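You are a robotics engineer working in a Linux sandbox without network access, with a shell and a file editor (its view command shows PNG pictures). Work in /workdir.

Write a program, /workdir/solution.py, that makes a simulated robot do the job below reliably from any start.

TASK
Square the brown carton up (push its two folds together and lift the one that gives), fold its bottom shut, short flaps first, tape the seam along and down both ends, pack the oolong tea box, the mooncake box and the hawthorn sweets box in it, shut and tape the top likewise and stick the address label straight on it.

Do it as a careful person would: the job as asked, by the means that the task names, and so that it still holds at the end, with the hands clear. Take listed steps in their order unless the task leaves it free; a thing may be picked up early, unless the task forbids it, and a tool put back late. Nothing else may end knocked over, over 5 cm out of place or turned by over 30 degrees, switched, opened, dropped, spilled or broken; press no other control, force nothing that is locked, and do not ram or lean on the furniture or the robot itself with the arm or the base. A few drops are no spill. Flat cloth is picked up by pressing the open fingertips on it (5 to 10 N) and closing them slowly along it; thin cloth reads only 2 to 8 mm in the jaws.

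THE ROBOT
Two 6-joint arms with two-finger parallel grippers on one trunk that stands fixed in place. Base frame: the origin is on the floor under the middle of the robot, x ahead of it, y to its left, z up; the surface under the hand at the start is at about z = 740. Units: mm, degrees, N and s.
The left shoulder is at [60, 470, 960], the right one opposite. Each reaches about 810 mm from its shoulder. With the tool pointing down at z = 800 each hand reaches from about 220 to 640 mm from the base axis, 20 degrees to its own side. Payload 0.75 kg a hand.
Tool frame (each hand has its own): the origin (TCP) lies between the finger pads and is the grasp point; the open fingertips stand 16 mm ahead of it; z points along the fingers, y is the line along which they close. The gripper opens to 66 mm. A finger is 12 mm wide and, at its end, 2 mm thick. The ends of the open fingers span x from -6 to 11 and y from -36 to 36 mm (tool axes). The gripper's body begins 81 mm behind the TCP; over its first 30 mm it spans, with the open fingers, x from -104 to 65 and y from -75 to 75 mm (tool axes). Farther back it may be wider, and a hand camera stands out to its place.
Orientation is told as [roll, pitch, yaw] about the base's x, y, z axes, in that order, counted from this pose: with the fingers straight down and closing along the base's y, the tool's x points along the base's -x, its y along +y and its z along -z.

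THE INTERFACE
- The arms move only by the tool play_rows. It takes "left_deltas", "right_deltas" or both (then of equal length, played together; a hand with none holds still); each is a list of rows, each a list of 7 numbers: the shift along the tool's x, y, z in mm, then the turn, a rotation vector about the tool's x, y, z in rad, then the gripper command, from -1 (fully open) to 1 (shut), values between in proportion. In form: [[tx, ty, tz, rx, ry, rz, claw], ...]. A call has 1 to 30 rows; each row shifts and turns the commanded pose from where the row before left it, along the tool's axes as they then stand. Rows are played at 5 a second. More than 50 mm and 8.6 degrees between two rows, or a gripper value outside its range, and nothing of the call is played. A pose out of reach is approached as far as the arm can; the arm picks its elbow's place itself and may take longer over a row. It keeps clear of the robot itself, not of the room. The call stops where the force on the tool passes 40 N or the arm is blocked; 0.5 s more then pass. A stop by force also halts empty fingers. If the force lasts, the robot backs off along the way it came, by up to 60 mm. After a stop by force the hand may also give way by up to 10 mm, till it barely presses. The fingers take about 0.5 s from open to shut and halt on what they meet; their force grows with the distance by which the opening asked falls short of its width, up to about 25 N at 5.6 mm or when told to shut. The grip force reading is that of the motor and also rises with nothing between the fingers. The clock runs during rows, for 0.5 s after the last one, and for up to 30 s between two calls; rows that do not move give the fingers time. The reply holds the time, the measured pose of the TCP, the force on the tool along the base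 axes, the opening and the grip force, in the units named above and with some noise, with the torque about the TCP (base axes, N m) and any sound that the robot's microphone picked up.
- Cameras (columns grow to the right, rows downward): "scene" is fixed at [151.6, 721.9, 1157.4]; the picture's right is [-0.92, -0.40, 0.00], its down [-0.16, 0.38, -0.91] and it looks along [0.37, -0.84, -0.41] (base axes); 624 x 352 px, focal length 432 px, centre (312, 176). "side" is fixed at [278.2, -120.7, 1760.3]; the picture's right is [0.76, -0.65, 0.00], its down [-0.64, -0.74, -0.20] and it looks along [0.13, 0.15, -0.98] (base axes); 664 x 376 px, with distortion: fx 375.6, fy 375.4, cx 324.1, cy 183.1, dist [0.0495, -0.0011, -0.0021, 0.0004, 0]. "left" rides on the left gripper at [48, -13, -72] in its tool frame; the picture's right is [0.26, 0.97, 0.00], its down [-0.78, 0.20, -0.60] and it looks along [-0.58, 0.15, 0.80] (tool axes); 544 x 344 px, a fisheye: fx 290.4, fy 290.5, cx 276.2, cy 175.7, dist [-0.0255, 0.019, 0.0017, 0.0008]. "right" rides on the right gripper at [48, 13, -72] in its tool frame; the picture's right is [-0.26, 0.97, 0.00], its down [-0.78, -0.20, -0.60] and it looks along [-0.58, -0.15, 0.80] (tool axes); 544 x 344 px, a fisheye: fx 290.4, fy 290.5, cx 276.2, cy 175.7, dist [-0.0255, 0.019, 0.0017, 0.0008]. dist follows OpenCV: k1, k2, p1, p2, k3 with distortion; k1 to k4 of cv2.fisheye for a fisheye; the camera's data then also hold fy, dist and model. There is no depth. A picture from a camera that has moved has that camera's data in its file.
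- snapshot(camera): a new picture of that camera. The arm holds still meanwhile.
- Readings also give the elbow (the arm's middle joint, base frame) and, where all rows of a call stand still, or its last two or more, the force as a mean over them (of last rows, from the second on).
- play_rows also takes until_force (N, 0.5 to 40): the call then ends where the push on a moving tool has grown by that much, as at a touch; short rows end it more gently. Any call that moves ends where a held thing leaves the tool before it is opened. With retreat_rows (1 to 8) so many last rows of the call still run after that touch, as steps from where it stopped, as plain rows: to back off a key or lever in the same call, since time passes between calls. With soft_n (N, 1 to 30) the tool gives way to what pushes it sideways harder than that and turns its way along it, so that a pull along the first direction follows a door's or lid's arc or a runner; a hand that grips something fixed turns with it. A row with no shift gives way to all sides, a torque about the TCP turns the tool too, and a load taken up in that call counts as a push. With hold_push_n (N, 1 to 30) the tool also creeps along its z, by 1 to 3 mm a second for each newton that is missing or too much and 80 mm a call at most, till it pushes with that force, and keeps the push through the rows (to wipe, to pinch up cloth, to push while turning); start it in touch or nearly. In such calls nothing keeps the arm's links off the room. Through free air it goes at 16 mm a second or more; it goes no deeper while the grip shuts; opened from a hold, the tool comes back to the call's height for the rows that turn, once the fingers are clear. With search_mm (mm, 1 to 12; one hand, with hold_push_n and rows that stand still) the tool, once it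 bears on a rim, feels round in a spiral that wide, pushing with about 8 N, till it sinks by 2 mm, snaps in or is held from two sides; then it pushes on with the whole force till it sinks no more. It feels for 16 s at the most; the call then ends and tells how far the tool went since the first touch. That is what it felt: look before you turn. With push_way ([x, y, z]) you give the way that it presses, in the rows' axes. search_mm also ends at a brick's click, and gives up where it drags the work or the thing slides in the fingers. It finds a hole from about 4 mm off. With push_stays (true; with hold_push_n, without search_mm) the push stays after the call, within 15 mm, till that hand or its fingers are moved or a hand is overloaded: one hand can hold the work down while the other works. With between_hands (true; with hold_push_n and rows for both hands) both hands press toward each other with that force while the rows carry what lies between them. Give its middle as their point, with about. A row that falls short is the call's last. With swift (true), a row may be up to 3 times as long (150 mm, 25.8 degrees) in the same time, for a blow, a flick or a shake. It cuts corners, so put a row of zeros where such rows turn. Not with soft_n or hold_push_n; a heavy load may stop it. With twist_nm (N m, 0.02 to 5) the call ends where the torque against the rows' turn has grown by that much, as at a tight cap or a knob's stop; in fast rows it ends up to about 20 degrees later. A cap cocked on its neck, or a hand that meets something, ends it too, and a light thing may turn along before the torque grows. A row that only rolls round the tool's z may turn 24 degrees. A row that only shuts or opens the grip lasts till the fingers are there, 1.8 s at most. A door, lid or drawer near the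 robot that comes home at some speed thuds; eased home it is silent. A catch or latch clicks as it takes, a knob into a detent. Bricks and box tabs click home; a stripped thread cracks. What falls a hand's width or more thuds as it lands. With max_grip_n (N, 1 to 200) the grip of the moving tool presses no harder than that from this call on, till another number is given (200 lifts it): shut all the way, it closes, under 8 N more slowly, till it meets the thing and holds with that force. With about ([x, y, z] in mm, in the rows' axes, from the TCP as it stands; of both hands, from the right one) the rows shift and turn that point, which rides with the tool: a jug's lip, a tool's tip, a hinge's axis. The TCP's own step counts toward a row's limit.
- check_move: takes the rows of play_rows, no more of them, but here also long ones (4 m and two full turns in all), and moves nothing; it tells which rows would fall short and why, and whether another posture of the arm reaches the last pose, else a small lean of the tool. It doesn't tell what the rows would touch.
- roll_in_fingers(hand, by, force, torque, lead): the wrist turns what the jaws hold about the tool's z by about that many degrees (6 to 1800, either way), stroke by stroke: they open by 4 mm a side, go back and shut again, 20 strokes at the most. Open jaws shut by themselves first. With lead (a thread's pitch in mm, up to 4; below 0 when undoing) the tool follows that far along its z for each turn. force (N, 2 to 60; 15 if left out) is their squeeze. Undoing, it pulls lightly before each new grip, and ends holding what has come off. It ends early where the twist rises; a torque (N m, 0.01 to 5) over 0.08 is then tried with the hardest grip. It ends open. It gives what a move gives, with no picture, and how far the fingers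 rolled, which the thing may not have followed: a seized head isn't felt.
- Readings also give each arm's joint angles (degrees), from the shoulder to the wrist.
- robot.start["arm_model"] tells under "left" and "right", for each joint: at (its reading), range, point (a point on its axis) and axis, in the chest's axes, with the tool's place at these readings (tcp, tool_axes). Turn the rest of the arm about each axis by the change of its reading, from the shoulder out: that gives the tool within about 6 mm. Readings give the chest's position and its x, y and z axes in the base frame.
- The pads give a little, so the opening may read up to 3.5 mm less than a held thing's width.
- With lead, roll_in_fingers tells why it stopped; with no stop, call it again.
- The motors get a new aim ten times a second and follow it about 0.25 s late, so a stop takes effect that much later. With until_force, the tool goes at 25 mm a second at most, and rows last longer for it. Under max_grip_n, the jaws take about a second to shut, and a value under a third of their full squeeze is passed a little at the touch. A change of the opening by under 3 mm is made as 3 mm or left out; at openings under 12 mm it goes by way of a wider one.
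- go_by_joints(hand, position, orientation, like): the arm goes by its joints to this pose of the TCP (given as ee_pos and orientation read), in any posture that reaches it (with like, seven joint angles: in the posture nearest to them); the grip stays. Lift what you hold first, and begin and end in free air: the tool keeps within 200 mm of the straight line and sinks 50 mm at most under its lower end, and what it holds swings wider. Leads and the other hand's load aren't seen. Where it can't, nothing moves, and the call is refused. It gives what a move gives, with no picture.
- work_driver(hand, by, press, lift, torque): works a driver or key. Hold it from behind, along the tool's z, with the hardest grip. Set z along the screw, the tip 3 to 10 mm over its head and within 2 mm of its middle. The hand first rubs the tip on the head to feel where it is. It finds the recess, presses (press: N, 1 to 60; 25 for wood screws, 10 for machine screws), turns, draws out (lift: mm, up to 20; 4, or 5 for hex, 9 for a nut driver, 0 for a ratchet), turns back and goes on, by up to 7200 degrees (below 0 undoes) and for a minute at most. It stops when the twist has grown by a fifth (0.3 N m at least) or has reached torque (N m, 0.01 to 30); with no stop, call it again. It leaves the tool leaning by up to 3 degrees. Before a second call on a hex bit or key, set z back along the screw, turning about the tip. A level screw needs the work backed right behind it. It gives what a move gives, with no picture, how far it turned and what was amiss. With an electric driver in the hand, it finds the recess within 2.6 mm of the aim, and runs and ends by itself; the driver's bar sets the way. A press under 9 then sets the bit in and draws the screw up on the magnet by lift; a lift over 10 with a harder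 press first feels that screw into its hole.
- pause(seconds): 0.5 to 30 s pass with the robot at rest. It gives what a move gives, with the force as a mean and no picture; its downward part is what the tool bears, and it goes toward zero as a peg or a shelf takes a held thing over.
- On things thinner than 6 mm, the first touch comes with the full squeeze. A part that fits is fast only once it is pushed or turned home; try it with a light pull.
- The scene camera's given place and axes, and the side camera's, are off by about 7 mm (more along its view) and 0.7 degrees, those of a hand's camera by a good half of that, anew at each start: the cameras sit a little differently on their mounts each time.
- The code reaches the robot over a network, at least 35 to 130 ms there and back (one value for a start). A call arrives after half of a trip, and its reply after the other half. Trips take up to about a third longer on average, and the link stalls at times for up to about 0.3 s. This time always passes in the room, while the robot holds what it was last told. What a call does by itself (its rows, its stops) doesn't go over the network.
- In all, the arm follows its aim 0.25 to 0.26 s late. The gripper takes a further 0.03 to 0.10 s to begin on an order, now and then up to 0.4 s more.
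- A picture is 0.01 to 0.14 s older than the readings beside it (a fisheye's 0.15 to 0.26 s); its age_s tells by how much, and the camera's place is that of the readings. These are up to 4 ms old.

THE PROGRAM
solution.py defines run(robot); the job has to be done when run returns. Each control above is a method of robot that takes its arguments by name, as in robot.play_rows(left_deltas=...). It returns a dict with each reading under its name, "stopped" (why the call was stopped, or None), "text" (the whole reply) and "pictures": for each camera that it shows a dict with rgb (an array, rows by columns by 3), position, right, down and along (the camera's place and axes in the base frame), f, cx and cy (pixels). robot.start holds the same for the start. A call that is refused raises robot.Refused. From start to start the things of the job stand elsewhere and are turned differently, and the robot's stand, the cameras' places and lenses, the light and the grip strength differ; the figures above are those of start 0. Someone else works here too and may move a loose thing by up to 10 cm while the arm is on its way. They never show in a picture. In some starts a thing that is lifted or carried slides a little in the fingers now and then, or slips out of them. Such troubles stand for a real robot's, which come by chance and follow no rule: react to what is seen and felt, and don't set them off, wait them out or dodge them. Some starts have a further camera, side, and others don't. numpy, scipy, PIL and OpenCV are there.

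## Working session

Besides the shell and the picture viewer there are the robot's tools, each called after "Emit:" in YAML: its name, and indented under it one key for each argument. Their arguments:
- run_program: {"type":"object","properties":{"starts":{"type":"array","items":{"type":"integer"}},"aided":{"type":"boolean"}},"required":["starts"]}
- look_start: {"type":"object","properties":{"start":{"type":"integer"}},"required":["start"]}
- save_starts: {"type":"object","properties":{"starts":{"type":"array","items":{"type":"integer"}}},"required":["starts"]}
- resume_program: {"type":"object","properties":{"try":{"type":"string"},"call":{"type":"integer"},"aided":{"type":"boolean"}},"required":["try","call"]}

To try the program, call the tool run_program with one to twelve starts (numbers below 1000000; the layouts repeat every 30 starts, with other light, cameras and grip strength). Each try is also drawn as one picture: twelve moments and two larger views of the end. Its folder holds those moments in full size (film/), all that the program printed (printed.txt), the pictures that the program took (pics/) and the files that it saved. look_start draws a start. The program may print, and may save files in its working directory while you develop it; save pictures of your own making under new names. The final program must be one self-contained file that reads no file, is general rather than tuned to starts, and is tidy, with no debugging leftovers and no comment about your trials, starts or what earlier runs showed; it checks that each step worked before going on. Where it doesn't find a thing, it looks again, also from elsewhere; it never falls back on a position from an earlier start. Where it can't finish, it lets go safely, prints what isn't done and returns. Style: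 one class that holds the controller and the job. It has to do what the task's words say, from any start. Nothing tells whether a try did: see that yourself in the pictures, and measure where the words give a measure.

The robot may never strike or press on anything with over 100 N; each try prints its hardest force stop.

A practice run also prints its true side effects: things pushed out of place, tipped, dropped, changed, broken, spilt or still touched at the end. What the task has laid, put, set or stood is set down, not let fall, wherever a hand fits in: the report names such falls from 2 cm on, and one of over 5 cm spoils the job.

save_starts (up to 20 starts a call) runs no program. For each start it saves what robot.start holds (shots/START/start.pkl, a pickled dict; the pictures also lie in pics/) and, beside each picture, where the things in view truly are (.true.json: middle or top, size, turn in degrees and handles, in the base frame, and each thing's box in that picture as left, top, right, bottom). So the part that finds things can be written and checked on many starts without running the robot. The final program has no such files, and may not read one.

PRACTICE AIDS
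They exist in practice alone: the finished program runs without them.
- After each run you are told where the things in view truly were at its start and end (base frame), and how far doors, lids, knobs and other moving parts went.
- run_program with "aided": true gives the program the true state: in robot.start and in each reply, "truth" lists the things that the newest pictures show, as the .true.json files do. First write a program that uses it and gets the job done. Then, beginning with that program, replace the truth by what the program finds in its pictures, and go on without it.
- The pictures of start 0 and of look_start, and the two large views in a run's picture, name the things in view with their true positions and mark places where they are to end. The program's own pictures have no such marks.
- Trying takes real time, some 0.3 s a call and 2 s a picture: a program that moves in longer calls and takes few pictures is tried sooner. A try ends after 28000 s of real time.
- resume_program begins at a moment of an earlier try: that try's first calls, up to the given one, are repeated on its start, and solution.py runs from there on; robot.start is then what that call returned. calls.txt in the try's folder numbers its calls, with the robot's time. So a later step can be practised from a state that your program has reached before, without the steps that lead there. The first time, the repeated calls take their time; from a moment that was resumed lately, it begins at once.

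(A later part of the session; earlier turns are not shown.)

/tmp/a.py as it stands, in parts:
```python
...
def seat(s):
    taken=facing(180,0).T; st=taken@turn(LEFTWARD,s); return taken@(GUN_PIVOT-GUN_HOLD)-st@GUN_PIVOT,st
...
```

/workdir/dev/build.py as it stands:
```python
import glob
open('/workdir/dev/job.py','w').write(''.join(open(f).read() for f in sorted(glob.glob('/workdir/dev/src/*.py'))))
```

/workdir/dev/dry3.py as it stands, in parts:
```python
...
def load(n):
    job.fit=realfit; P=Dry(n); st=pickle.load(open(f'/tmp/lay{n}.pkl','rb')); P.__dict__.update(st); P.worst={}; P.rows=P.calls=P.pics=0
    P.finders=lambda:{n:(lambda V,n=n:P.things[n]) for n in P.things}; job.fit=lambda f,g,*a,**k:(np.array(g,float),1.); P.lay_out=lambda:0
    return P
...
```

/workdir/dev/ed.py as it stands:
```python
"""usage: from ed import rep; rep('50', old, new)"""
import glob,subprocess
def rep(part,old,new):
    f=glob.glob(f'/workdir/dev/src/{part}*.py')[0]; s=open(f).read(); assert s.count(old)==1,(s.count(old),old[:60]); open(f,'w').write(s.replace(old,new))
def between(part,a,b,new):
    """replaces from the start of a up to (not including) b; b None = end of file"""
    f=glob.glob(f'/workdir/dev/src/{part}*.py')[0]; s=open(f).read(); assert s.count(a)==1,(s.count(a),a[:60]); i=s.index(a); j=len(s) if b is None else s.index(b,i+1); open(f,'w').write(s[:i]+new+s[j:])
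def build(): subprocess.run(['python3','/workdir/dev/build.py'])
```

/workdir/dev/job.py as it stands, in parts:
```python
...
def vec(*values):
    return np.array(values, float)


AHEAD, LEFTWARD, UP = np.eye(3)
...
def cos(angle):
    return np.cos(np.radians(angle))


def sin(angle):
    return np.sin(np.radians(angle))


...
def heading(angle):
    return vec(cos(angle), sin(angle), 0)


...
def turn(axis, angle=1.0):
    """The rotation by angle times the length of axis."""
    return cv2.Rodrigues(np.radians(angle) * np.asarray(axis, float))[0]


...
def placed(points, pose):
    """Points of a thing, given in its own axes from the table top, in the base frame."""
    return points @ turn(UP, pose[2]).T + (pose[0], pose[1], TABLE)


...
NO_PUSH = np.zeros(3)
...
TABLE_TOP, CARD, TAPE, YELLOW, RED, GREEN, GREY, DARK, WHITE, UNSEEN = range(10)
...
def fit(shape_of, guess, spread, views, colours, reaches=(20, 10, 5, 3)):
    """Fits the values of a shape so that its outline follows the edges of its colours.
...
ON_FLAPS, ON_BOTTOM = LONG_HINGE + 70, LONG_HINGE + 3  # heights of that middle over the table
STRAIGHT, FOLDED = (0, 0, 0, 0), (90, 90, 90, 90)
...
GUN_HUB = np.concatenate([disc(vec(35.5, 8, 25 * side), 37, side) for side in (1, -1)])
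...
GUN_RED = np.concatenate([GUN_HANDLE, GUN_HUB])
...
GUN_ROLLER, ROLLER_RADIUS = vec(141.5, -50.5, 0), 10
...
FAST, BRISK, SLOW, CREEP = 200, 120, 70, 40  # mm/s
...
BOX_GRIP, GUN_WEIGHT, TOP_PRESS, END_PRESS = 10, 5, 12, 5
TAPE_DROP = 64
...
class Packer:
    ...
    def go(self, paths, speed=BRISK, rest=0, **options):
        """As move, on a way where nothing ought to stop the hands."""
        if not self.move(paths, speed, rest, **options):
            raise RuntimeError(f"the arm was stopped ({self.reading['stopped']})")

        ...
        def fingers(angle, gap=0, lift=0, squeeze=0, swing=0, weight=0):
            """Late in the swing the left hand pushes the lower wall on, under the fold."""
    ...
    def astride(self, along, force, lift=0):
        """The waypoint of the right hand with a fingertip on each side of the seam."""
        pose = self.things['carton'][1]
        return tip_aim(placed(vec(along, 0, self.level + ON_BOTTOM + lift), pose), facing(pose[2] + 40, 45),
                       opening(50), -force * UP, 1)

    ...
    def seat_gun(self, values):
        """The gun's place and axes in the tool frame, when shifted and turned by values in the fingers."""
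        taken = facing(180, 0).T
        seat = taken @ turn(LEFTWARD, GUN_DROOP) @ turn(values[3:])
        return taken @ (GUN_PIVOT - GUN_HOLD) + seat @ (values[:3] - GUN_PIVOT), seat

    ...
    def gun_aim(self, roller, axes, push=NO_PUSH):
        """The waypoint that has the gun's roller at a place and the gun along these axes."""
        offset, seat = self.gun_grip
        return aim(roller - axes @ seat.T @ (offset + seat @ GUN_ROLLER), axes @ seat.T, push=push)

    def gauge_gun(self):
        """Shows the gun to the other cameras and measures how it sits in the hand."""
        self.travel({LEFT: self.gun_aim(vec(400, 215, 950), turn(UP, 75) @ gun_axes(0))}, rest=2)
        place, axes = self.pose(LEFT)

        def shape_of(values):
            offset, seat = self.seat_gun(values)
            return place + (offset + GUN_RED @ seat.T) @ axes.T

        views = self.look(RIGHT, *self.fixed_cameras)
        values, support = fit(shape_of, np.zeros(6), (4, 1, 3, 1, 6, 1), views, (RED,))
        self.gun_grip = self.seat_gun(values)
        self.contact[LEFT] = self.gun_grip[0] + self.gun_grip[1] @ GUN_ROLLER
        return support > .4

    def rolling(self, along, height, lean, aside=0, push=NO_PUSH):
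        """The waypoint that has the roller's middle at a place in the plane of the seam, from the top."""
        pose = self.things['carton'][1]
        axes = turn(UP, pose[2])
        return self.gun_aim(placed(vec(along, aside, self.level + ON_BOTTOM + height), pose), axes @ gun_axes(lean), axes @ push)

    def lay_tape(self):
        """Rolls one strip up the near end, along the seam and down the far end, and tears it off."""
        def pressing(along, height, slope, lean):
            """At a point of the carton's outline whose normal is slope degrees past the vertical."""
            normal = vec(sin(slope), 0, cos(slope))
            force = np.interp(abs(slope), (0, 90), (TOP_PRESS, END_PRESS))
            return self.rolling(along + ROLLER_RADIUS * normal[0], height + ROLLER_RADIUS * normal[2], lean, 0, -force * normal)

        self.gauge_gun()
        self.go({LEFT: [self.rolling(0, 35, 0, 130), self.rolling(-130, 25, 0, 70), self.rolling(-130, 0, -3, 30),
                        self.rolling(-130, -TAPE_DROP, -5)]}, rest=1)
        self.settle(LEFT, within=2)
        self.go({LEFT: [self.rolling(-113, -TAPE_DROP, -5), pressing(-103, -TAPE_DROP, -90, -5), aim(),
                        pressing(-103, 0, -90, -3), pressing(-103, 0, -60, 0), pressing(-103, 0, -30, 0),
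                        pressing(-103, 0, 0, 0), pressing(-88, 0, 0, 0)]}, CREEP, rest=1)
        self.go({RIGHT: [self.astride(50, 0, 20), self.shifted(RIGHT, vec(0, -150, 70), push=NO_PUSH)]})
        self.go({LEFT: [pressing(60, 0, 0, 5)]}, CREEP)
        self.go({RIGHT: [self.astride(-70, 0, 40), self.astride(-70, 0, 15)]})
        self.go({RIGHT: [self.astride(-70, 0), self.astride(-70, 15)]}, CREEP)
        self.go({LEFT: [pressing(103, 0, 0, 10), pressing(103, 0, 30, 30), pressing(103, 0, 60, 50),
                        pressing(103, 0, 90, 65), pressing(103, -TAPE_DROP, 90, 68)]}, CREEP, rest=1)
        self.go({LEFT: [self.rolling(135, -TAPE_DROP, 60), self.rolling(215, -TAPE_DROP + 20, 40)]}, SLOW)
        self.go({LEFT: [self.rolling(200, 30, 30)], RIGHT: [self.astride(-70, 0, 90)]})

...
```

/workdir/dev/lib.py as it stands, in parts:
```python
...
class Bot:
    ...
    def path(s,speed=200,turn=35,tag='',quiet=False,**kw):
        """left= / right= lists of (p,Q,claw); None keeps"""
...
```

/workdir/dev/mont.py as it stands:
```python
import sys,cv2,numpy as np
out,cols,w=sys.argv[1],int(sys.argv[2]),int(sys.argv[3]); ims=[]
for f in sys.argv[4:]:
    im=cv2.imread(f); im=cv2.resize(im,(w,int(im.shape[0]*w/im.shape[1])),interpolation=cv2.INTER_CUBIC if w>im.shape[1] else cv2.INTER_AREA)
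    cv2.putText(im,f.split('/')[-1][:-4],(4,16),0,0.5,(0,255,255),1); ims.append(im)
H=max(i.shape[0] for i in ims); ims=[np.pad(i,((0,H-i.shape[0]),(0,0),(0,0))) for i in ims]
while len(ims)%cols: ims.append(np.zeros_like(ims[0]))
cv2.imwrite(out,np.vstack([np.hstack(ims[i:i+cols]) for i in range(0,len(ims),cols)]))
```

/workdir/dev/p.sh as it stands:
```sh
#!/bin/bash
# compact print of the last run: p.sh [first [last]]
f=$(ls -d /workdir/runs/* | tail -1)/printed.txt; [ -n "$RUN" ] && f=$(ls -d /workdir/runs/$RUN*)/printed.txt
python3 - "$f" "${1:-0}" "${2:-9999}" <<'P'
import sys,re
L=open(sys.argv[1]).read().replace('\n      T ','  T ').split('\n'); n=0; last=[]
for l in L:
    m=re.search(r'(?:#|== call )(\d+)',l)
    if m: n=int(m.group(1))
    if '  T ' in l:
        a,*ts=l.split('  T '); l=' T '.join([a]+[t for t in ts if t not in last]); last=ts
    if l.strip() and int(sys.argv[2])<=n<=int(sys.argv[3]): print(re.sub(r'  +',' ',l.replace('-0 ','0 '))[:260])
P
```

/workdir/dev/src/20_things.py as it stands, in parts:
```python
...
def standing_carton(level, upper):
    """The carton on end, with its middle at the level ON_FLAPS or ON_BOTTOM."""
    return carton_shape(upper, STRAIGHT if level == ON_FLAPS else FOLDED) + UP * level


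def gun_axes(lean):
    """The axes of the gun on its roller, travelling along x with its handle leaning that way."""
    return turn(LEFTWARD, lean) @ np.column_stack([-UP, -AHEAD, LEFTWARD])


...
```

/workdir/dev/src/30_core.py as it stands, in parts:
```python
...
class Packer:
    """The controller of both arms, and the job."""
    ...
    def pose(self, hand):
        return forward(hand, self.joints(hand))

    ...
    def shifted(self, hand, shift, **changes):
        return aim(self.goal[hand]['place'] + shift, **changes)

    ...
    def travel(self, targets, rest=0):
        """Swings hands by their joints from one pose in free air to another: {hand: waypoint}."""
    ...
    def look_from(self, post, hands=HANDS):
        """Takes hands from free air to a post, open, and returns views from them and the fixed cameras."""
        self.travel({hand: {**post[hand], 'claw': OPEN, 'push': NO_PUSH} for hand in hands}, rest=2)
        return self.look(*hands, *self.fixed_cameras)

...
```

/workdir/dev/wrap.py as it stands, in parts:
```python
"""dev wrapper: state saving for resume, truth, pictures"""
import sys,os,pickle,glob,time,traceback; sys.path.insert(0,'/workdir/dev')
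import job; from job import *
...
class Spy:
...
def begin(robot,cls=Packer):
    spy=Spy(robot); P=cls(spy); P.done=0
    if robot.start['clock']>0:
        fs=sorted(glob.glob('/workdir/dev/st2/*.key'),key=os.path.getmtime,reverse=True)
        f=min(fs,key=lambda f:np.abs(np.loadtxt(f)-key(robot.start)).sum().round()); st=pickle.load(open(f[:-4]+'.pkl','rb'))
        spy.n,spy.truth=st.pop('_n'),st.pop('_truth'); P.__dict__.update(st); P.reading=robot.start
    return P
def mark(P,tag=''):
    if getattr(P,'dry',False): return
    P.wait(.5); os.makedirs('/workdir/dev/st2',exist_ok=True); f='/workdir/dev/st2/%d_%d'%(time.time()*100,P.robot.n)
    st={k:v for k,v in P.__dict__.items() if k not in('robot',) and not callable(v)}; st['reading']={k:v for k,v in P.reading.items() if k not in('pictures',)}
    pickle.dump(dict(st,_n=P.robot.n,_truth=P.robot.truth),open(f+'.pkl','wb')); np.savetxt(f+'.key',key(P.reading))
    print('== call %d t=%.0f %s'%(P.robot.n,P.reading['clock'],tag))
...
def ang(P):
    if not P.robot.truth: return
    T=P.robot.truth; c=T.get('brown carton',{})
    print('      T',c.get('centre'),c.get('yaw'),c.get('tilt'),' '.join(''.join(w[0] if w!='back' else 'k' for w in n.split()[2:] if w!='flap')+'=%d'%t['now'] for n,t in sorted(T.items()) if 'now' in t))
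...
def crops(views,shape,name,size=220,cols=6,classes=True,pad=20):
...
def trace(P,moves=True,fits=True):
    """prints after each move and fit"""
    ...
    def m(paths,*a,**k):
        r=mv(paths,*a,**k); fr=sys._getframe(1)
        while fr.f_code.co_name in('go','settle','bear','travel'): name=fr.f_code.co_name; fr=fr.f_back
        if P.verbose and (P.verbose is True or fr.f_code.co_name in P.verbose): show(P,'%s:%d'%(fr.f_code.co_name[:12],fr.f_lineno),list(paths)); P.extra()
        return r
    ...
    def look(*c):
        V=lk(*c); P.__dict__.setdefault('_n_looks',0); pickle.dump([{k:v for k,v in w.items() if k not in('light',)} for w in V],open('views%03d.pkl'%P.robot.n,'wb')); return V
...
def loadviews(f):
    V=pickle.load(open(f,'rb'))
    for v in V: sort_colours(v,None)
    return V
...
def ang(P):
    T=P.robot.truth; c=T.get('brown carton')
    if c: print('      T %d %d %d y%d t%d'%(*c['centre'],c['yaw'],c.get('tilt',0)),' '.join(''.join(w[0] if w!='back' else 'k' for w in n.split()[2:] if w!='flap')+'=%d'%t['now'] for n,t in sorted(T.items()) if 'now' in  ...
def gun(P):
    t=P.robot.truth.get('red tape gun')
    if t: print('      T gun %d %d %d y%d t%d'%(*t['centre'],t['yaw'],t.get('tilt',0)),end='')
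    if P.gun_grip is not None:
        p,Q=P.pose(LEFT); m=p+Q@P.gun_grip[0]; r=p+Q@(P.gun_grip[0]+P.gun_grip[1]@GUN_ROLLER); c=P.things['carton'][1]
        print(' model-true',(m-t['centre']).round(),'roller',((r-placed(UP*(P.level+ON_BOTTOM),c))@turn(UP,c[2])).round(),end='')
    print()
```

Emit:
resume_program:
  try: "053_start7"
  call: 168
  aided: true

```text
start 7: the program ran to its end; ended at 371 s after 57 calls; force stops 0; side effects: none; picture: runs/056_start7/film.png
truly, at the start (base frame, mm): brown carton middle [420.0, 109.0, 742.0], turned -88.0 degrees; oolong tea box middle [336.0, -268.0, 760.0], turned 60.0 degrees; brown carton inside top [375.0, 107.0, 813.0], turned -88.0 degrees; mooncake box middle [459.0, -354.0, 758.0], turned 76.0 degrees; hawthorn sweets box middle [320.0, -436.0, 756.0], turned -87.0 degrees; address label middle [651.0, -282.0, 815.0], turned -79.0 degrees; brown carton left bottom flap middle [336.0, 135.0, 748.0], turned to 0.0 degrees (shut 90.0, open 0.0); brown carton front bottom flap middle [334.0, 105.0, 742.0], turned to 0.0 degrees (shut 90.0, open 0.0); brown carton left wall middle [419.0, 139.0, 748.0], turned to 2.0 degrees (shut 90.0, open 0.0); brown carton back bottom flap middle [339.0, -35.0, 751.0], turned to 0.0 degrees (shut 90.0, open 0.0); brown carton back wall middle [426.0, -31.0, 751.0], turned to 178.0 degrees (shut 90.0, open 0.0); brown carton right bottom flap middle [345.0, -65.0, 744.0], turned to -0.0 degrees (shut 90.0, open 0.0); brown carton left top flap middle [501.0, 142.0, 748.0], turned to 0.0 degrees (shut 90.0, open 0.0); brown carton front top flap middle [506.0, 112.0, 742.0], turned to 0.0 degrees (shut 90.0, open 0.0); brown carton right wall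 middle [427.0, -62.0, 744.0], turned to 2.0 degrees (shut 90.0, open 0.0); brown carton back top flap middle [512.0, -28.0, 751.0], turned to 0.0 degrees (shut 90.0, open 0.0)
truly, at the end (base frame, mm): brown carton middle [306.0, 61.0, 861.0], turned -129.0 degrees; oolong tea box middle [294.0, -269.0, 760.0], turned 119.0 degrees; brown carton inside top [361.0, 15.0, 906.0], turned -129.0 degrees; mooncake box middle [459.0, -354.0, 758.0], turned 76.0 degrees; hawthorn sweets box middle [320.0, -436.0, 756.0], turned -87.0 degrees; address label middle [651.0, -282.0, 815.0], turned -79.0 degrees; brown carton left bottom flap middle [402.0, 66.0, 908.0], turned to 90.0 degrees (shut 90.0, open 0.0); brown carton right bottom flap middle [319.0, -37.0, 908.0], turned to 90.0 degrees (shut 90.0, open 0.0); brown carton front bottom flap middle [334.0, 38.0, 912.0], turned to 90.3 degrees (shut 90.0, open 0.0); brown carton right wall middle [296.0, -65.0, 861.0], turned to 88.7 degrees (shut 90.0, open 0.0); brown carton left wall middle [425.0, 93.0, 861.0], turned to 88.7 degrees (shut 90.0, open 0.0); brown carton back bottom flap middle [388.0, -10.0, 912.0], turned to 90.3 degrees (shut 90.0, open 0.0); brown carton back wall middle [415.0, -32.0, 861.0], turned to 91.3 degrees (shut 90.0, open 0.0); brown carton right top flap middle [296.0, -65.0, 779.0], turned to -0.0 degrees (shut 90.0, open 0.0); brown carton left top flap middle [425.0, 93.0, 779.0], turned to -0.0 degrees (shut 90.0, open 0.0); red tape gun middle [429.0, 357.0, 769.0], turned 13.0 degrees
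truly, parts that move: brown carton left bottom flap turns from 90 (shut) to 0 (open) degrees: 0 at the start, 0 to 90.2 on the way, 90 at the end; brown carton front bottom flap turns from 90 (shut) to 0 (open) degrees: 0 at the start, 0 to 90.3 on the way, 90.3 at the end; brown carton left wall turns from 90 (shut) to 0 (open) degrees: 2 at the start, 2 to 88.8 on the way, 88.7 at the end; brown carton back bottom flap turns from 90 (shut) to 0 (open) degrees: 0 at the start, 0 to 90.3 on the way, 90.3 at the end; brown carton back wall turns from 90 (shut) to 0 (open) degrees: 178 at the start, 91.2 to 178 on the way, 91.3 at the end; brown carton right bottom flap turns from 90 (shut) to 0 (open) degrees: -0 at the start, -0 to 90.2 on the way, 90 at the end; brown carton left top flap turns from 90 (shut) to 0 (open) degrees: 0 at the start, 0 to 0 on the way, -0 at the end; brown carton front top flap turns from 90 (shut) to 0 (open) degrees: 0 at the start, 0 to 6.2 on the way, 3.2 at the end
21.8 || r 317 -42 1016 lag -1 2 -5 F -0 -0 -3 w 50.6
      T 306 61 861 y-129 t90 kb=90 fb=90 ft=3 lb=90 lw=88 rb=90
      T gun 510 191 1099 y-130 t91 model-true [ 3. -1. -8.] roller [205.   1.  27.]
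== call 206 t=343 tape
      T 306 61 861 y-129 t90 kb=90 fb=90 ft=3 lb=90 lw=88 rb=90
  #207 return_gun:1386 l 413 340 1079 lag 3 -3 -2 F 6 -1 -2 w 21.8
      T 306 61 861 y-129 t90 kb=90 fb=90 ft=3 lb=90 lw=88 rb=90
      T gun 451 369 1047 y11 t49
  #208 return_gun:1387 l 473 342 930 lag 2 -1 4 F 1 0 -2 w 21.8
      T 306 61 861 y-129 t90 kb=90 fb=90 ft=3 lb=90 lw=88 rb=90
      T gun 512 371 899 y11 t48
  #209 return_gun:1388 l 470 343 924 lag -0 0 -2 F 0 -1 -3 w 21.8
      T 306 61 861 y-129 t90 kb=90 fb=90 ft=3 lb=90 lw=88 rb=90
      T gun 509 372 892 y11 t48
  #210 return_gun:1388 l 469 344 925 lag -1 1 -1 F -1 0 -7 w 21.8
      T 306 61 861 y-129 t90 kb=90 fb=90 ft=3 lb=90 lw=88 rb=90
      T gun 508 373 894 y12 t49
  #211 return_gun:1389 l 471 341 896 lag 1 -2 5 F -1 0 2 w 21.8
      T 306 61 861 y-129 t90 kb=90 fb=90 ft=3 lb=90 lw=88 rb=90
      T gun 510 371 866 y12 t47
  #212 return_gun:1390 l 390 328 768 lag -3 1 2 F 2 0 -1 w 22.1
      T 306 61 861 y-129 t90 kb=90 fb=90 ft=3 lb=90 lw=88 rb=90
      T gun 432 357 771 y12 t1
  #213 release:894 l 388 329 766 lag -5 2 -2 F 2 0 -3 w 22.1
      T 306 61 861 y-129 t90 kb=90 fb=90 ft=3 lb=90 lw=88 rb=90
      T gun 429 358 770 y12 t0
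  #214 release:894 l 388 328 765 lag -5 1 -1 F 2 2 6 w 22.1
      T 306 61 861 y-129 t90 kb=90 fb=90 ft=3 lb=90 lw=88 rb=90
      T gun 429 357 769 y13 t0
  #215 release:894 l 388 328 765 lag -5 1 -0 F -0 3 13 w 22.1
      T 306 61 861 y-129 t90 kb=90 fb=90 ft=3 lb=90 lw=88 rb=90
      T gun 429 357 769 y13 t0
  #216 release:895 l 387 328 765 lag -6 1 0 F -1 1 0 w 46.1
      T 306 61 861 y-129 t90 kb=90 fb=90 ft=3 lb=90 lw=88 rb=90
      T gun 429 357 769 y13 t0
  #217 release:896 l 389 327 796 lag -5 -0 -4 F -1 1 -3 w 46.1
      T 306 61 861 y-129 t90 kb=90 fb=90 ft=3 lb=90 lw=88 rb=90
      T gun 429 357 769 y13 t0
  #218 release:897 l 391 326 873 lag -2 -1 -3 F -0 0 -3 w 46.1
      T 306 61 861 y-129 t90 kb=90 fb=90 ft=3 lb=90 lw=88 rb=90
      T gun 429 357 769 y13 t0
== call 219 t=366 return
      T 306 61 861 y-129 t90 kb=90 fb=90 ft=3 lb=90 lw=88 rb=90
    fit find_carton [360.1  12.1  50.6  90.   90.   90.   90. ] 0.85
== call 225 t=371 look
      T 306 61 861 y-129 t90 kb=90 fb=90 ft=3 lb=90 lw=88 rb=90
```

```bash
cd /workdir; dev/p.sh 182
```

```text
 #182 take_gun:1319 l 393 324 763 lag 0 -3 1 F 1 0 1 w 46.1
 #183 take_gun:1320 l 394 327 762 lag 1 0 0 F 2 -2 -2 w 46.1
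 #184 take_gun:1321 l 393 329 763 lag 0 2 1 F 3 -1 -1 w 21.8 T gun 436 358 769 y12 t0
 #185 take_gun:1322 l 471 344 892 lag 0 1 1 F -6 0 -3 w 22.1 T gun 510 373 864 y12 t45
 #186 take_gun:1324 l 471 344 892 lag 1 1 1 F -6 1 -2 w 21.8 T gun 511 373 864 y11 t45
 #187 take_gun:1326 l 413 345 1079 lag 3 2 -2 F -1 0 -6 w 21.8 T 307 67 861 y-129 t90 kb=89 kt=-2 fb=90 ft=6 lb=90 lw=88 rb=90 T gun 451 374 1048 y12 t48
== call 188 t=296 gun
 fit gauge_gun [13.3 -8.9 7.2 -2. 0.9 1.3] 0.67
 #193 lay_tape:1367 l 249 -134 1040 lag -1 -1 -7 F 0 -3 -2 w 21.8 T gun 235 -132 988 y44 t90 model-true [ 1. 3. -7.] roller [-132. 4. -71.]
 #194 lay_tape:1369 l 251 -134 1042 lag 1 -1 -5 F 1 -7 -3 w 21.8 T gun 238 -133 990 y37 t91 model-true [ 1. 3. -7.] roller [-128. -1. -68.]
 #195 lay_tape:1369 l 250 -132 1040 lag 0 1 -6 F 2 -9 -3 w 21.8 T gun 236 -131 989 y43 t91 model-true [ 1. 3. -7.] roller [-129. 4. -70.]
 #196 lay_tape:1369 l 249 -134 1045 lag -2 -1 -1 F 0 0 -6 w 21.8 T gun 235 -133 994 y36 t91 model-true [ 2. 3. -7.] roller [-131. 1. -65.]
 !!#197 ['heard: rip']
 #197 lay_tape:1370 l 287 -91 1116 lag -2 -2 -9 F 2 -9 6 w 21.8 T 307 67 861 y-129 t90 kb=90 kt=-2 fb=90 ft=6 lb=90 lw=88 rb=90 T gun 270 -91 1065 y41 t90 model-true [ 1. 2. -7.] roller [-88. 3. 2.]
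 #198 lay_tape:1373 r 406 -107 996 lag 1 -1 -4 F 5 4 0 w 50.6 T 308 66 861 y-129 t90 kb=90 fb=90 ft=6 lb=90 lw=88 rb=90 T gun 271 -90 1065 y43 t90 model-true [ 2. 2. -7.] roller [-86. 3. 3.]
 !!#199 ['heard: rip, rip, rip']
 #199 lay_tape:1374 l 396 36 1120 lag -1 -1 -8 F 2 -6 4 w 21.8 T 310 65 861 y-129 t90 kb=90 fb=90 ft=6 lb=89 lw=88 rb=89 T gun 374 33 1070 y-133 t90 model-true [ 2. 1. -7.] roller [62. 5. 3.]
 #200 lay_tape:1375 r 319 -42 948 lag 1 1 3 F 1 0 3 w 50.6 T gun 374 33 1070 y-132 t90 model-true [ 2. 1. -7.] roller [62. 5. 3.]
 #201 lay_tape:1376 r 319 -42 931 lag 1 1 1 F 4 2 19 w 50.6 T 309 65 861 y-129 t90 kb=90 fb=90 ft=3 lb=89 lw=88 rb=89 T gun 374 33 1070 y-132 t90 model-true [ 2. 2. -7.] roller [62. 5. 3.]
 !!#202 ['heard: rip']
 !!#203 ['heard: rip']
 #203 lay_tape:1377 l 553 218 970 lag -5 -5 7 F 3 3 -1 w 21.8 T 309 65 861 y-129 t90 kb=90 fb=90 ft=3 lb=90 lw=88 rb=90 T gun 507 188 963 y-130 t94 model-true [-1. -4. -8.] roller [111. 1. -65.]
 !!#204 ['heard: snap']
 #204 lay_tape:1379 l 576 247 1047 lag 0 1 -3 F 0 0 -6 w 21.8 T gun 536 223 1016 y-130 t92 model-true [ 2. -1. -8.] roller [221. 3. -50.]
 #205 lay_tape:1380 l 546 210 1137 lag 0 0 -1 F 0 1 -7 w 21.8 || r 317 -42 1016 lag -1 2 -5 F 0 0 -3 w 50.6 T 306 61 861 y-129 t90 kb=90 fb=90 ft=3 lb=90 lw=88 rb=90 T gun 510 191 1099 y-130 t91 model-true [ 3. -1. -8.] roller [205. 1. 27.]
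== call 206 t=343 tape
 #207 return_gun:1386 l 413 340 1079 lag 3 -3 -2 F 6 -1 -2 w 21.8 T gun 451 369 1047 y11 t49
 #208 return_gun:1387 l 473 342 930 lag 2 -1 4 F 1 0 -2 w 21.8 T gun 512 371 899 y11 t48
 #209 return_gun:1388 l 470 343 924 lag 0 0 -2 F 0 -1 -3 w 21.8 T gun 509 372 892 y11 t48
 #210 return_gun:1388 l 469 344 925 lag -1 1 -1 F -1 0 -7 w 21.8 T gun 508 373 894 y12 t49
 #211 return_gun:1389 l 471 341 896 lag 1 -2 5 F -1 0 2 w 21.8 T gun 510 371 866 y12 t47
 #212 return_gun:1390 l 390 328 768 lag -3 1 2 F 2 0 -1 w 22.1 T gun 432 357 771 y12 t1
 #213 release:894 l 388 329 766 lag -5 2 -2 F 2 0 -3 w 22.1 T gun 429 358 770 y12 t0
 #214 release:894 l 388 328 765 lag -5 1 -1 F 2 2 6 w 22.1 T gun 429 357 769 y13 t0
 #215 release:894 l 388 328 765 lag -5 1 0 F 0 3 13 w 22.1
 #216 release:895 l 387 328 765 lag -6 1 0 F -1 1 0 w 46.1
 #217 release:896 l 389 327 796 lag -5 0 -4 F -1 1 -3 w 46.1
 #218 release:897 l 391 326 873 lag -2 -1 -3 F 0 0 -3 w 46.1
== call 219 t=366 return
 fit find_carton [360.1 12.1 50.6 90. 90. 90. 90. ] 0.85
== call 225 t=371 look
```

```bash
cd /workdir; ls runs/056_start7/film runs/056_start7/pics/*.png | tr '\n' ' ' | sed 's/runs.056_start7.pics.//g'; python3 - <<'E'
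import sys; sys.path.insert(0,'dev')
from wrap import *
fs=sorted(glob.glob('runs/056_start7/views*.pkl')); V=loadviews(fs[-1])
crops(V,placed(standing_carton(ON_FLAPS,FOLDED),(360,13,51)),'v/m.png',size=330,cols=4,pad=5)
E
```

```text
203_left.png 204_scene.png 205_side.png 208_left.png 209_scene.png 210_side.png 212_left.png 224_right.png 225_scene.png 226_side.png 258_left.png 259_right.png 260_scene.png 261_side.png  runs/056_start7/film: 00_263s.png 01_268s.png 02_273s.png 03_273s.png 04_288s.png 05_302s.png 06_319s.png 07_338s.png 08_357s.png 09_357s.png 10_370s.png 11_371s.png 
```

View /workdir/v/m.png

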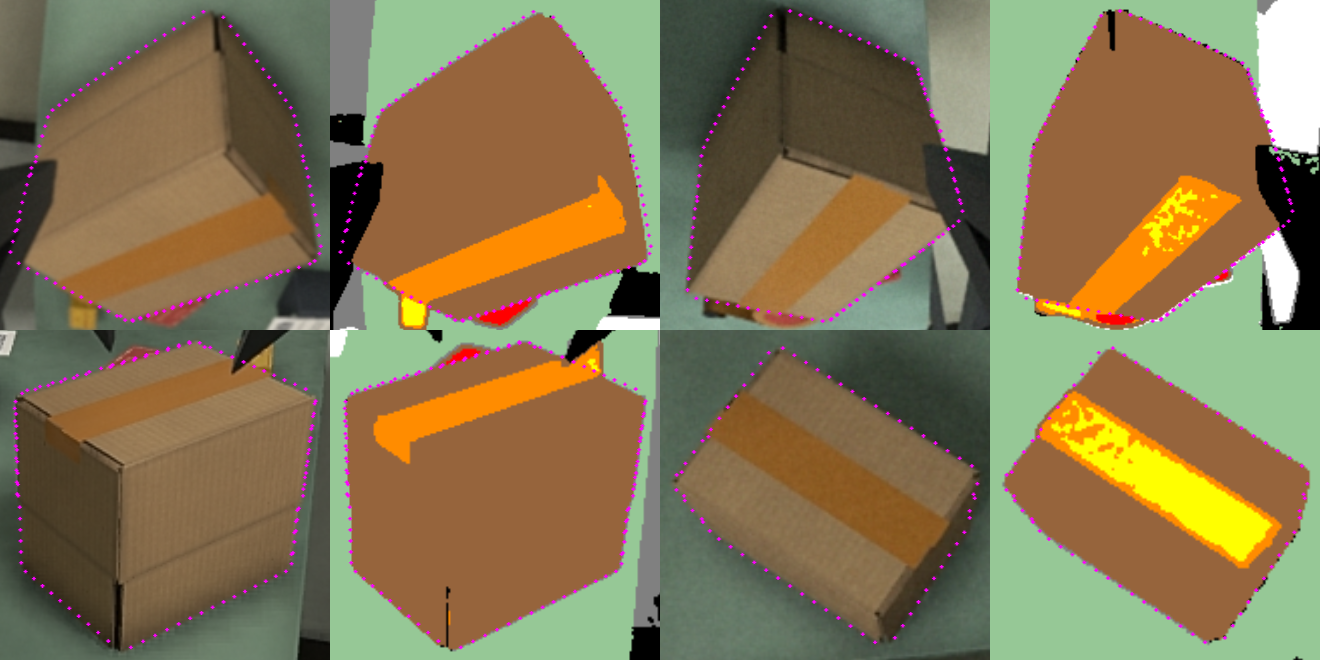

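```bash
cd /workdir; python3 - <<'E'
import sys; sys.path.insert(0,'dev')
from wrap import *
fs=sorted(glob.glob('runs/056_start7/views*.pkl')); print(fs); V=loadviews(fs[-2])
st=pickle.load(open(sorted(glob.glob('dev/st2/*_206.pkl'))[-1],'rb')); off,seat=st['gun_grip']
print(open('runs/056_start7/calls.txt').read().split('\n')[187:193])
P=Packer.__new__(Packer); P.gun_grip=P.seat_gun(np.zeros(6)); g=P.gun_aim(vec(400, 215, 950), turn(UP, 75) @ gun_axes(0))
crops(V,g['place']+(off+GUN_RED@seat.T)@g['axes'].T,'v/m.png',size=300,cols=6,pad=35)
E
```

```text
['runs/056_start7/views172.pkl', 'runs/056_start7/views177.pkl', 'runs/056_start7/views179.pkl', 'runs/056_start7/views192.pkl', 'runs/056_start7/views224.pkl']
['188 295.5 s pause', '189 301.7 s play_rows', '190 301.9 s snapshot', '191 302.1 s snapshot', '192 302.2 s snapshot', '193 307.3 s play_rows']
```

View /workdir/v/m.png

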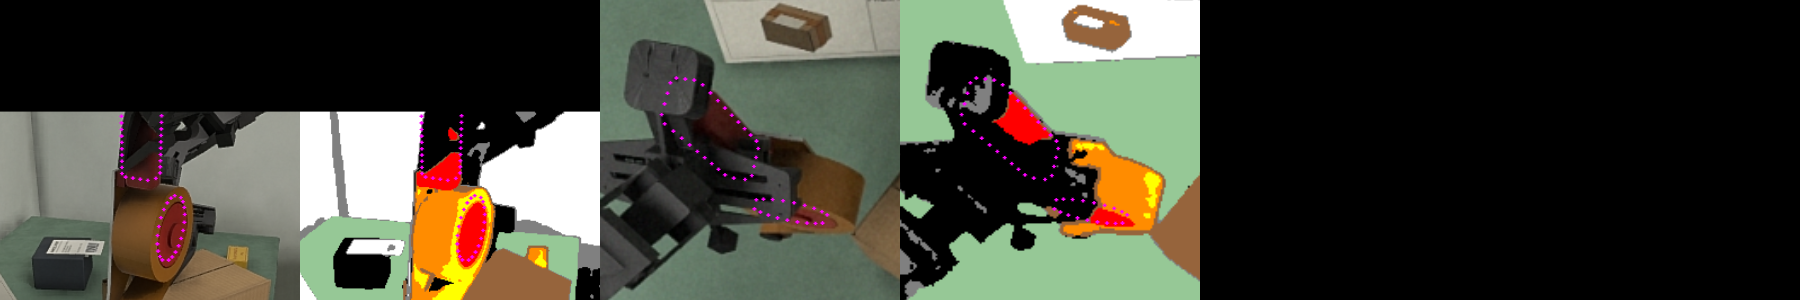

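```bash
cd /workdir; cat > /tmp/e.py <<'E'
import sys; sys.path.insert(0,'/workdir/dev')
from ed import *
rep('60',"axes @ seat.T, push=push)","axes @ seat.T, push=push + GUN_WEIGHT * UP)")
between('60','    def gauge_gun','    def rolling','''    def gauge_gun(self):
        """Measures with the hand's camera how the gun sits in the fingers. False if it is not there."""
        place, axes = self.pose(LEFT)

        def shape_of(values):
            offset, seat = self.seat_gun(values)
            return place + (offset + GUN_HUB @ seat.T) @ axes.T

        values, support = fit(shape_of, np.zeros(6), (5, .3, 3, .5, 5, .5), self.look(LEFT), (RED,), (40, 20, 8, 3))
        self.gun_grip = self.seat_gun(values)
        self.contact[LEFT] = self.gun_grip[0] + self.gun_grip[1] @ GUN_ROLLER
        return support > .4

''')
rep('60','''        self.gauge_gun()
''','''        self.travel({LEFT: self.rolling(40, 45, 0, 170)}, rest=2)
        self.gauge_gun()
''')
rep('60','self.rolling(0, 35, 0, 130), ','')
build()
E
python3 /tmp/e.py; python3 dev/dry3.py 7 | grep tape
cat > solution.py <<'E'
import sys; sys.path.insert(0,'/workdir/dev')
from wrap import *
def run(robot):
    P=begin(robot); trace(P,True); P.extra=lambda:(ang(P),gun(P)); self=P
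    d=heading(P.things['carton'][1][2])
    self.travel({LEFT: self.rolling(40, 45, 0, 170)}, rest=2)
    self.gauge_gun(); gun(P)
    self.go({LEFT: [self.rolling(-130, 25, 0, 70), self.rolling(-130, 0, -3, 30), self.rolling(-130, -80, -5)]}, rest=1)
    mark(P)
    def pressing(along, height, slope, lean, force):
        normal = vec(sin(slope), 0, cos(slope))
        return self.rolling(along + ROLLER_RADIUS * normal[0], height + ROLLER_RADIUS * normal[2], lean, 0, -force * normal)
    self.go({LEFT: [self.rolling(-113, -80, -5)]},CREEP,rest=1)
    for h,f in ((-80,5),(-60,8),(-40,11),(-20,14)):
        self.go({LEFT: [pressing(-103,h,-90,-5,f),pressing(-103,h+20,-90,-5,f)]},CREEP,rest=1)
    self.go({LEFT: [pressing(-103, 0, -60, 0,12), pressing(-103, 0, -30, 0,12),pressing(-103, 0, 0, 0,12), pressing(-88, 0, 0, 0,12)]}, CREEP, rest=1)
    self.go({RIGHT: [self.astride(50, 0, 20), self.shifted(RIGHT, vec(0, -150, 70), push=NO_PUSH)]})
    self.go({LEFT: [pressing(60, 0, 0, 5,12)]}, CREEP)
    self.go({RIGHT: [self.astride(-70, 0, 40), self.astride(-70, 0, 15)]})
    self.go({RIGHT: [self.astride(-70, 0), self.astride(-70, 15)]}, CREEP)
    mark(P)
    self.go({LEFT: [pressing(103, 0, 0, 10,12), pressing(103, 0, 30, 30,12), pressing(103, 0, 60, 50,12),pressing(103, 0, 90, 65,12)]}, CREEP, rest=1)
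    for h,f in ((0,12),(-20,10),(-40,8),(-60,6)):
        self.go({LEFT: [pressing(103,h,90,68,f),pressing(103,h-20,90,68,f)]},CREEP,rest=1)
    self.go({LEFT: [self.rolling(135, -80, 60), self.rolling(215, -TAPE_DROP + 20, 40)]}, SLOW)
    self.go({LEFT: [self.rolling(200, 30, 30)], RIGHT: [self.astride(-70, 0, 90)]})
    P.verbose=False; P.look_from(REST,(RIGHT,)); print('\n'*3000)
E
```

```text
7 tape t=194 calls 61 pics 21 arms 5 <lay_tape (114, 39)> joint 30 q6 30 room 84
```

Emit:
resume_program:
  try: "056_start7"
  call: 188
  aided: true

```text
start 7: the program ran to its end; ended at 352 s after 28 calls; force stops 0; side effects: none; picture: runs/057_start7/film.png
truly, at the start (base frame, mm): brown carton middle [420.0, 109.0, 742.0], turned -88.0 degrees; oolong tea box middle [336.0, -268.0, 760.0], turned 60.0 degrees; brown carton inside top [375.0, 107.0, 813.0], turned -88.0 degrees; mooncake box middle [459.0, -354.0, 758.0], turned 76.0 degrees; hawthorn sweets box middle [320.0, -436.0, 756.0], turned -87.0 degrees; address label middle [651.0, -282.0, 815.0], turned -79.0 degrees; brown carton left bottom flap middle [336.0, 135.0, 748.0], turned to 0.0 degrees (shut 90.0, open 0.0); brown carton front bottom flap middle [334.0, 105.0, 742.0], turned to 0.0 degrees (shut 90.0, open 0.0); brown carton left wall middle [419.0, 139.0, 748.0], turned to 2.0 degrees (shut 90.0, open 0.0); brown carton back bottom flap middle [339.0, -35.0, 751.0], turned to 0.0 degrees (shut 90.0, open 0.0); brown carton back wall middle [426.0, -31.0, 751.0], turned to 178.0 degrees (shut 90.0, open 0.0); brown carton right bottom flap middle [345.0, -65.0, 744.0], turned to -0.0 degrees (shut 90.0, open 0.0); brown carton left top flap middle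 [501.0, 142.0, 748.0], turned to 0.0 degrees (shut 90.0, open 0.0); brown carton front top flap middle [506.0, 112.0, 742.0], turned to 0.0 degrees (shut 90.0, open 0.0); brown carton right wall middle [427.0, -62.0, 744.0], turned to 2.0 degrees (shut 90.0, open 0.0); brown carton back top flap middle [512.0, -28.0, 751.0], turned to 0.0 degrees (shut 90.0, open 0.0)
truly, at the end (base frame, mm): brown carton middle [291.0, 75.0, 861.0], turned -129.0 degrees; oolong tea box middle [294.0, -269.0, 760.0], turned 119.0 degrees; brown carton inside top [346.0, 30.0, 906.0], turned -129.0 degrees; mooncake box middle [459.0, -354.0, 758.0], turned 76.0 degrees; hawthorn sweets box middle [320.0, -436.0, 756.0], turned -87.0 degrees; address label middle [651.0, -282.0, 815.0], turned -79.0 degrees; brown carton right bottom flap middle [304.0, -25.0, 909.0], turned to 88.7 degrees (shut 90.0, open 0.0); brown carton back bottom flap middle [376.0, -3.0, 934.0], turned to 53.1 degrees (shut 90.0, open 0.0); brown carton right wall middle [280.0, -52.0, 861.0], turned to 87.3 degrees (shut 90.0, open 0.0); brown carton left bottom flap middle [385.0, 80.0, 909.0], turned to 88.7 degrees (shut 90.0, open 0.0); brown carton back wall middle [398.0, -20.0, 861.0], turned to 92.7 degrees (shut 90.0, open 0.0); brown carton left wall middle [409.0, 106.0, 861.0], turned to 87.3 degrees (shut 90.0, open 0.0); brown carton front bottom flap middle [313.0, 57.0, 934.0], turned to 52.7 degrees (shut 90.0, open 0.0); brown carton right top flap middle [280.0, -52.0, 779.0], turned to -0.0 degrees (shut 90.0, open 0.0); brown carton back top flap middle [398.0, -20.0, 775.0], turned to 0.8 degrees (shut 90.0, open 0.0); brown carton left top flap middle [409.0, 106.0, 779.0], turned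 to -0.0 degrees (shut 90.0, open 0.0)
truly, parts that move: brown carton left bottom flap turns from 90 (shut) to 0 (open) degrees: 0 at the start, 0 to 90.2 on the way, 88.7 at the end; brown carton front bottom flap turns from 90 (shut) to 0 (open) degrees: 0 at the start, 0 to 90.3 on the way, 52.7 at the end; brown carton left wall turns from 90 (shut) to 0 (open) degrees: 2 at the start, 2 to 89.3 on the way, 87.3 at the end; brown carton back bottom flap turns from 90 (shut) to 0 (open) degrees: 0 at the start, 0 to 90.3 on the way, 53.1 at the end; brown carton back wall turns from 90 (shut) to 0 (open) degrees: 178 at the start, 90.7 to 178 on the way, 92.7 at the end; brown carton right bottom flap turns from 90 (shut) to 0 (open) degrees: -0 at the start, -0 to 90.2 on the way, 88.7 at the end; brown carton left top flap turns from 90 (shut) to 0 (open) degrees: 0 at the start, 0 to 0 on the way, -0 at the end; brown carton front top flap turns from 90 (shut) to 0 (open) degrees: 0 at the start, 0 to 6.2 on the way, 0.4 at the end
```

```bash
cd /workdir; dev/p.sh 182; f=(runs/057_start7/pics/*.png); python3 dev/mont.py v/m.png 2 600 ${f[0]} ${f[1]} ${f[2]} ${f[3]}
```

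```text
 #190 run:6 l 244 131 1153 lag -1 0 6 F 2 -4 3 w 0.0 T 307 67 861 y-129 t90 kb=82 kt=-2 fb=87 ft=4 lb=89 lw=89 rb=89 T gun 451 374 1048 y12 t48 model-true [-223. -255. 60.] roller [ 40. 168. 51.]
 fit gauge_gun [0. 0. 0. 0. 0. 0.] 0.00
 #192 run:8 l 254 -122 1030 lag 2 -1 12 F 0 -1 1 w 0.0 T 308 67 861 y-129 t90 kb=81 kt=-2 fb=86 ft=4 lb=89 lw=89 rb=89 T gun 451 374 1048 y12 t48 model-true [-211. -505. -64.] roller [-132. -5. -69.]
== call 193 t=307 
 #194 run:13 l 264 -110 1022 lag 1 -2 4 F 1 -8 2 w 0.0 T gun 451 374 1048 y12 t48 model-true [-200. -492. -73.] roller [-114. -4. -77.]
 #195 run:15 l 277 -102 1038 lag 14 6 0 F 0 0 -3 w 0.0 T gun 451 374 1048 y12 t48 model-true [-186. -483. -57.] roller [-93. -7. -59.]
 #196 run:15 l 285 -98 1060 lag 22 10 2 F 0 2 -2 w 0.0 T gun 451 374 1048 y12 t48 model-true [-178. -479. -35.] roller [-84. -9. -36.]
 #197 run:15 l 294 -92 1085 lag 31 16 7 F -2 8 -3 w 0.0 T gun 451 374 1048 y12 t48 model-true [-168. -473. -11.] roller [-71. -13. -11.]
 #198 run:15 l 303 -87 1106 lag 40 21 8 F -2 8 -4 w 0.0 T gun 451 374 1048 y12 t48 model-true [-159. -468. 11.] roller [-59. -17. 12.]
 #199 run:16 l 288 -78 1091 lag -2 -1 -21 F 1 -8 2 w 0.0 T gun 451 374 1048 y12 t48 model-true [-180. -462. -2.] roller [-88. 8. -10.]
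 #200 run:17 r 407 -105 1018 lag 2 0 17 F 5 3 0 w 50.6 T 300 70 861 y-126 t90 kb=52 kt=-2 fb=53 lb=88 lw=88 rb=88 T gun 451 374 1048 y12 t48 model-true [-180. -461. -2.] roller [-87. 9. -10.]
 #201 run:18 l 396 47 1096 lag -1 -1 -17 F 3 -5 2 w 0.0 T gun 451 374 1048 y12 t48 model-true [ -75. -340. 5.] roller [61. 7. -7.]
 #202 run:19 r 324 -36 969 lag 6 7 23 F 0 0 4 w 50.6 T 298 72 861 y-127 t90 kb=52 kt=-2 fb=55 lb=88 lw=88 rb=88
 #203 run:20 r 319 -39 933 lag 1 4 3 F 2 3 6 w 50.6 T 295 73 863 y-128 t90 kb=87 kt=-2 fb=53 lb=89 lw=87 rb=89 T gun 451 374 1048 y12 t48 model-true [ -75. -339. 5.] roller [61. 8. -7.]
== call 204 t=331 
 #206 run:22 l 527 193 1030 lag -16 -25 8 F -6 0 -1 w 0.0 T 294 73 863 y-128 t90 kb=90 kt=-2 fb=53 lb=90 lw=87 rb=90 T gun 451 374 1048 y12 t48 model-true [ 39. -213. -17.] roller [81. 4. 14.]
 #207 run:24 l 531 198 1002 lag -15 -23 8 F 0 -1 3 w 0.0 T 295 73 863 y-128 t90 kb=90 kt=-2 fb=53 lb=90 lw=87 rb=90 T gun 451 374 1048 y12 t48 model-true [ 43. -208. -43.] roller [82. 5. -6.]
 #208 run:24 l 534 202 982 lag -12 -19 8 F 2 0 2 w 0.0 T gun 451 374 1048 y12 t48 model-true [ 47. -204. -64.] roller [ 88. 3. -27.]
 #209 run:24 l 537 207 962 lag -9 -15 7 F 1 0 1 w 0.0 T gun 451 374 1048 y12 t48 model-true [ 50. -200. -84.] roller [ 94. 2. -48.]
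 #210 run:24 l 540 210 940 lag -6 -12 6 F -1 0 1 w 0.0 T gun 451 374 1048 y12 t48 model-true [ 53. -198. -106.] roller [ 98. -0. -70.]
 #211 run:25 l 572 251 1037 lag 2 1 3 F -1 0 -1 w 0.0 T gun 451 374 1048 y12 t48 model-true [ 89. -154. -33.] roller [216. -2. -40.]
 #212 run:26 l 543 214 1127 lag 2 -2 5 F 1 0 -4 w 0.0 || r 320 -40 1033 lag 1 3 13 F 0 0 -4 w 50.6 T 291 75 861 y-129 t90 kb=53 kt=-2 fb=52 lb=88 lw=87 rb=88 T gun 451 374 1048 y12 t48 model-true [ 63. -187. 50.] roller [199. -4. 35.]
```

View /workdir/v/m.png

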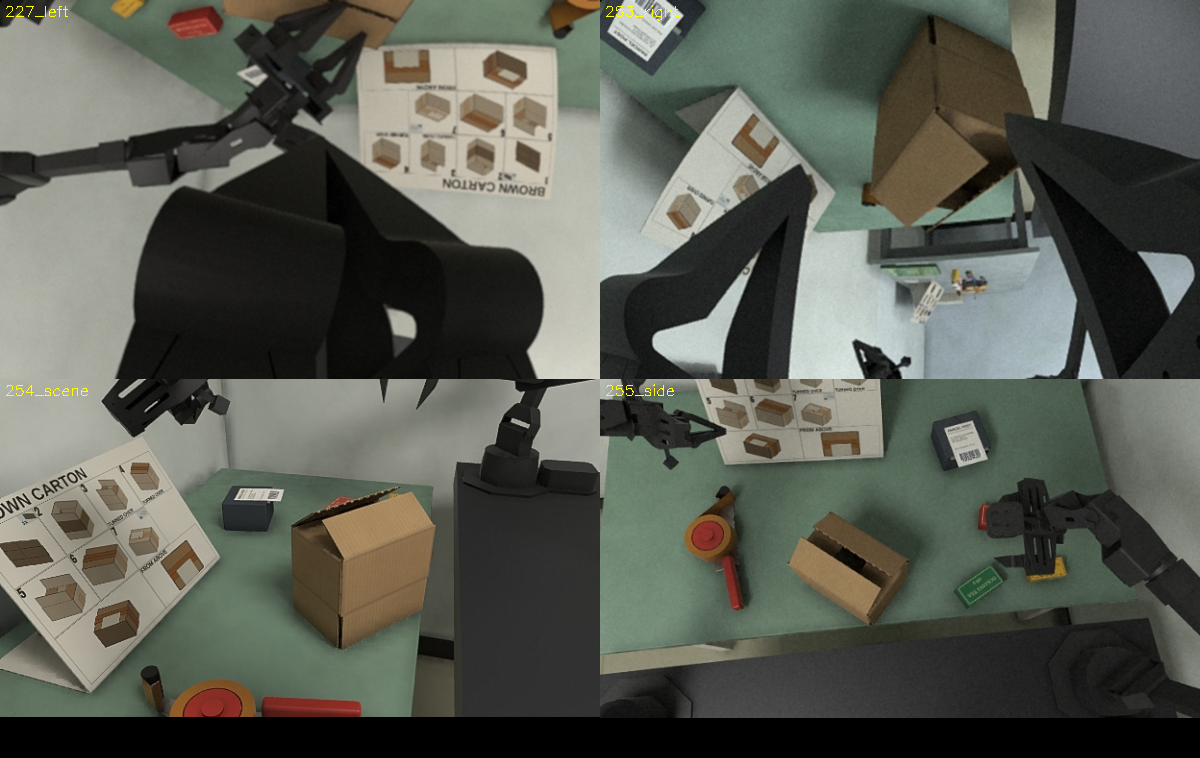

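```bash
cd /workdir; paste <(sed -n '95,104p;165,192p' runs/056_start7/calls.txt) <(sed -n '95,104p;165,192p' runs/057_start7/calls.txt) | cut -c1-120; head -c 600 runs/057_start7/printed.txt; ls runs/057_start7/film
```

```text
95 111.1 s snapshot	95 111.1 s snapshot
96 111.3 s snapshot	96 111.3 s snapshot
97 111.4 s snapshot	97 111.4 s snapshot
98 111.5 s snapshot	98 111.5 s snapshot
99 114.8 s pause	99 114.8 s pause
100 117.2 s play_rows	100 117.2 s play_rows
101 119.3 s play_rows	101 119.3 s play_rows
102 120.2 s play_rows	102 120.2 s play_rows
103 121.2 s play_rows	103 121.2 s play_rows
104 124.0 s play_rows	104 124.0 s play_rows
165 260.3 s play_rows	165 260.3 s play_rows
166 261.9 s play_rows	166 261.9 s play_rows
167 263.4 s play_rows	167 263.4 s play_rows
168 264.5 s pause	168 264.5 s pause
169 267.5 s play_rows	169 267.5 s play_rows
170 267.5 s snapshot	170 267.5 s snapshot
171 267.7 s snapshot	171 267.7 s snapshot
172 267.8 s snapshot	172 267.8 s snapshot
173 269.1 s pause	173 269.1 s pause
174 272.4 s play_rows	174 272.4 s play_rows
175 272.5 s snapshot	175 272.5 s snapshot
176 272.6 s snapshot	176 272.6 s snapshot
177 272.7 s snapshot	177 272.7 s snapshot
178 278.8 s play_rows	178 278.8 s play_rows
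179 278.8 s snapshot	179 278.8 s snapshot
180 280.5 s play_rows	180 280.5 s play_rows
181 281.4 s play_rows	181 281.4 s play_rows
182 283.4 s play_rows	182 283.4 s play_rows
183 284.4 s play_rows	183 284.4 s play_rows
184 287.5 s play_rows	184 287.5 s play_rows
185 290.7 s play_rows	185 290.1 s play_rows
186 292.1 s play_rows	186 291.4 s play_rows
187 294.4 s play_rows	187 293.8 s play_rows
188 295.5 s pause	188 294.9 s pause
189 301.7 s play_rows	189 296.1 s go_by_joints
190 301.9 s snapshot	190 301.7 s play_rows
191 302.1 s snapshot	191 301.9 s snapshot
192 302.2 s snapshot	192 306.0 s play_rows
  #190 run:6 l 244 131 1153 lag -1 0 6 F 2 -4 3 w 0.0
      T 307 67 861 y-129 t90 kb=82 kt=-2 fb=87 ft=4 lb=89 lw=89 rb=89
      T gun 451 374 1048 y12 t48 model-true [-223. -255.   60.] roller [ 40. 168.  51.]
    fit gauge_gun [0. 0. 0. 0. 0. 0.] 0.00
      T gun 451 374 1048 y12 t48 model-true [-223. -255.   60.] roller [ 40. 168.  51.]
  #192 run:8 l 254 -122 1030 lag 2 -1 12 F 0 -1 1 w 0.0
      T 308 67 861 y-129 t90 kb=81 kt=-2 fb=86 ft=4 lb=89 lw=89 rb=89
      T gun 451 374 1048 y12 t48 model-true [-211. -505.  -64.] roller [-132.   -5.  -69.]
== call 193 t=307 
  #194 run:13 l 264 -00_263s.png
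01_279s.png
02_279s.png
03_294s.png
04_310s.png
05_310s.png
06_328s.png
07_328s.png
08_345s.png
09_352s.png
10_352s.png
11_352s.png
```

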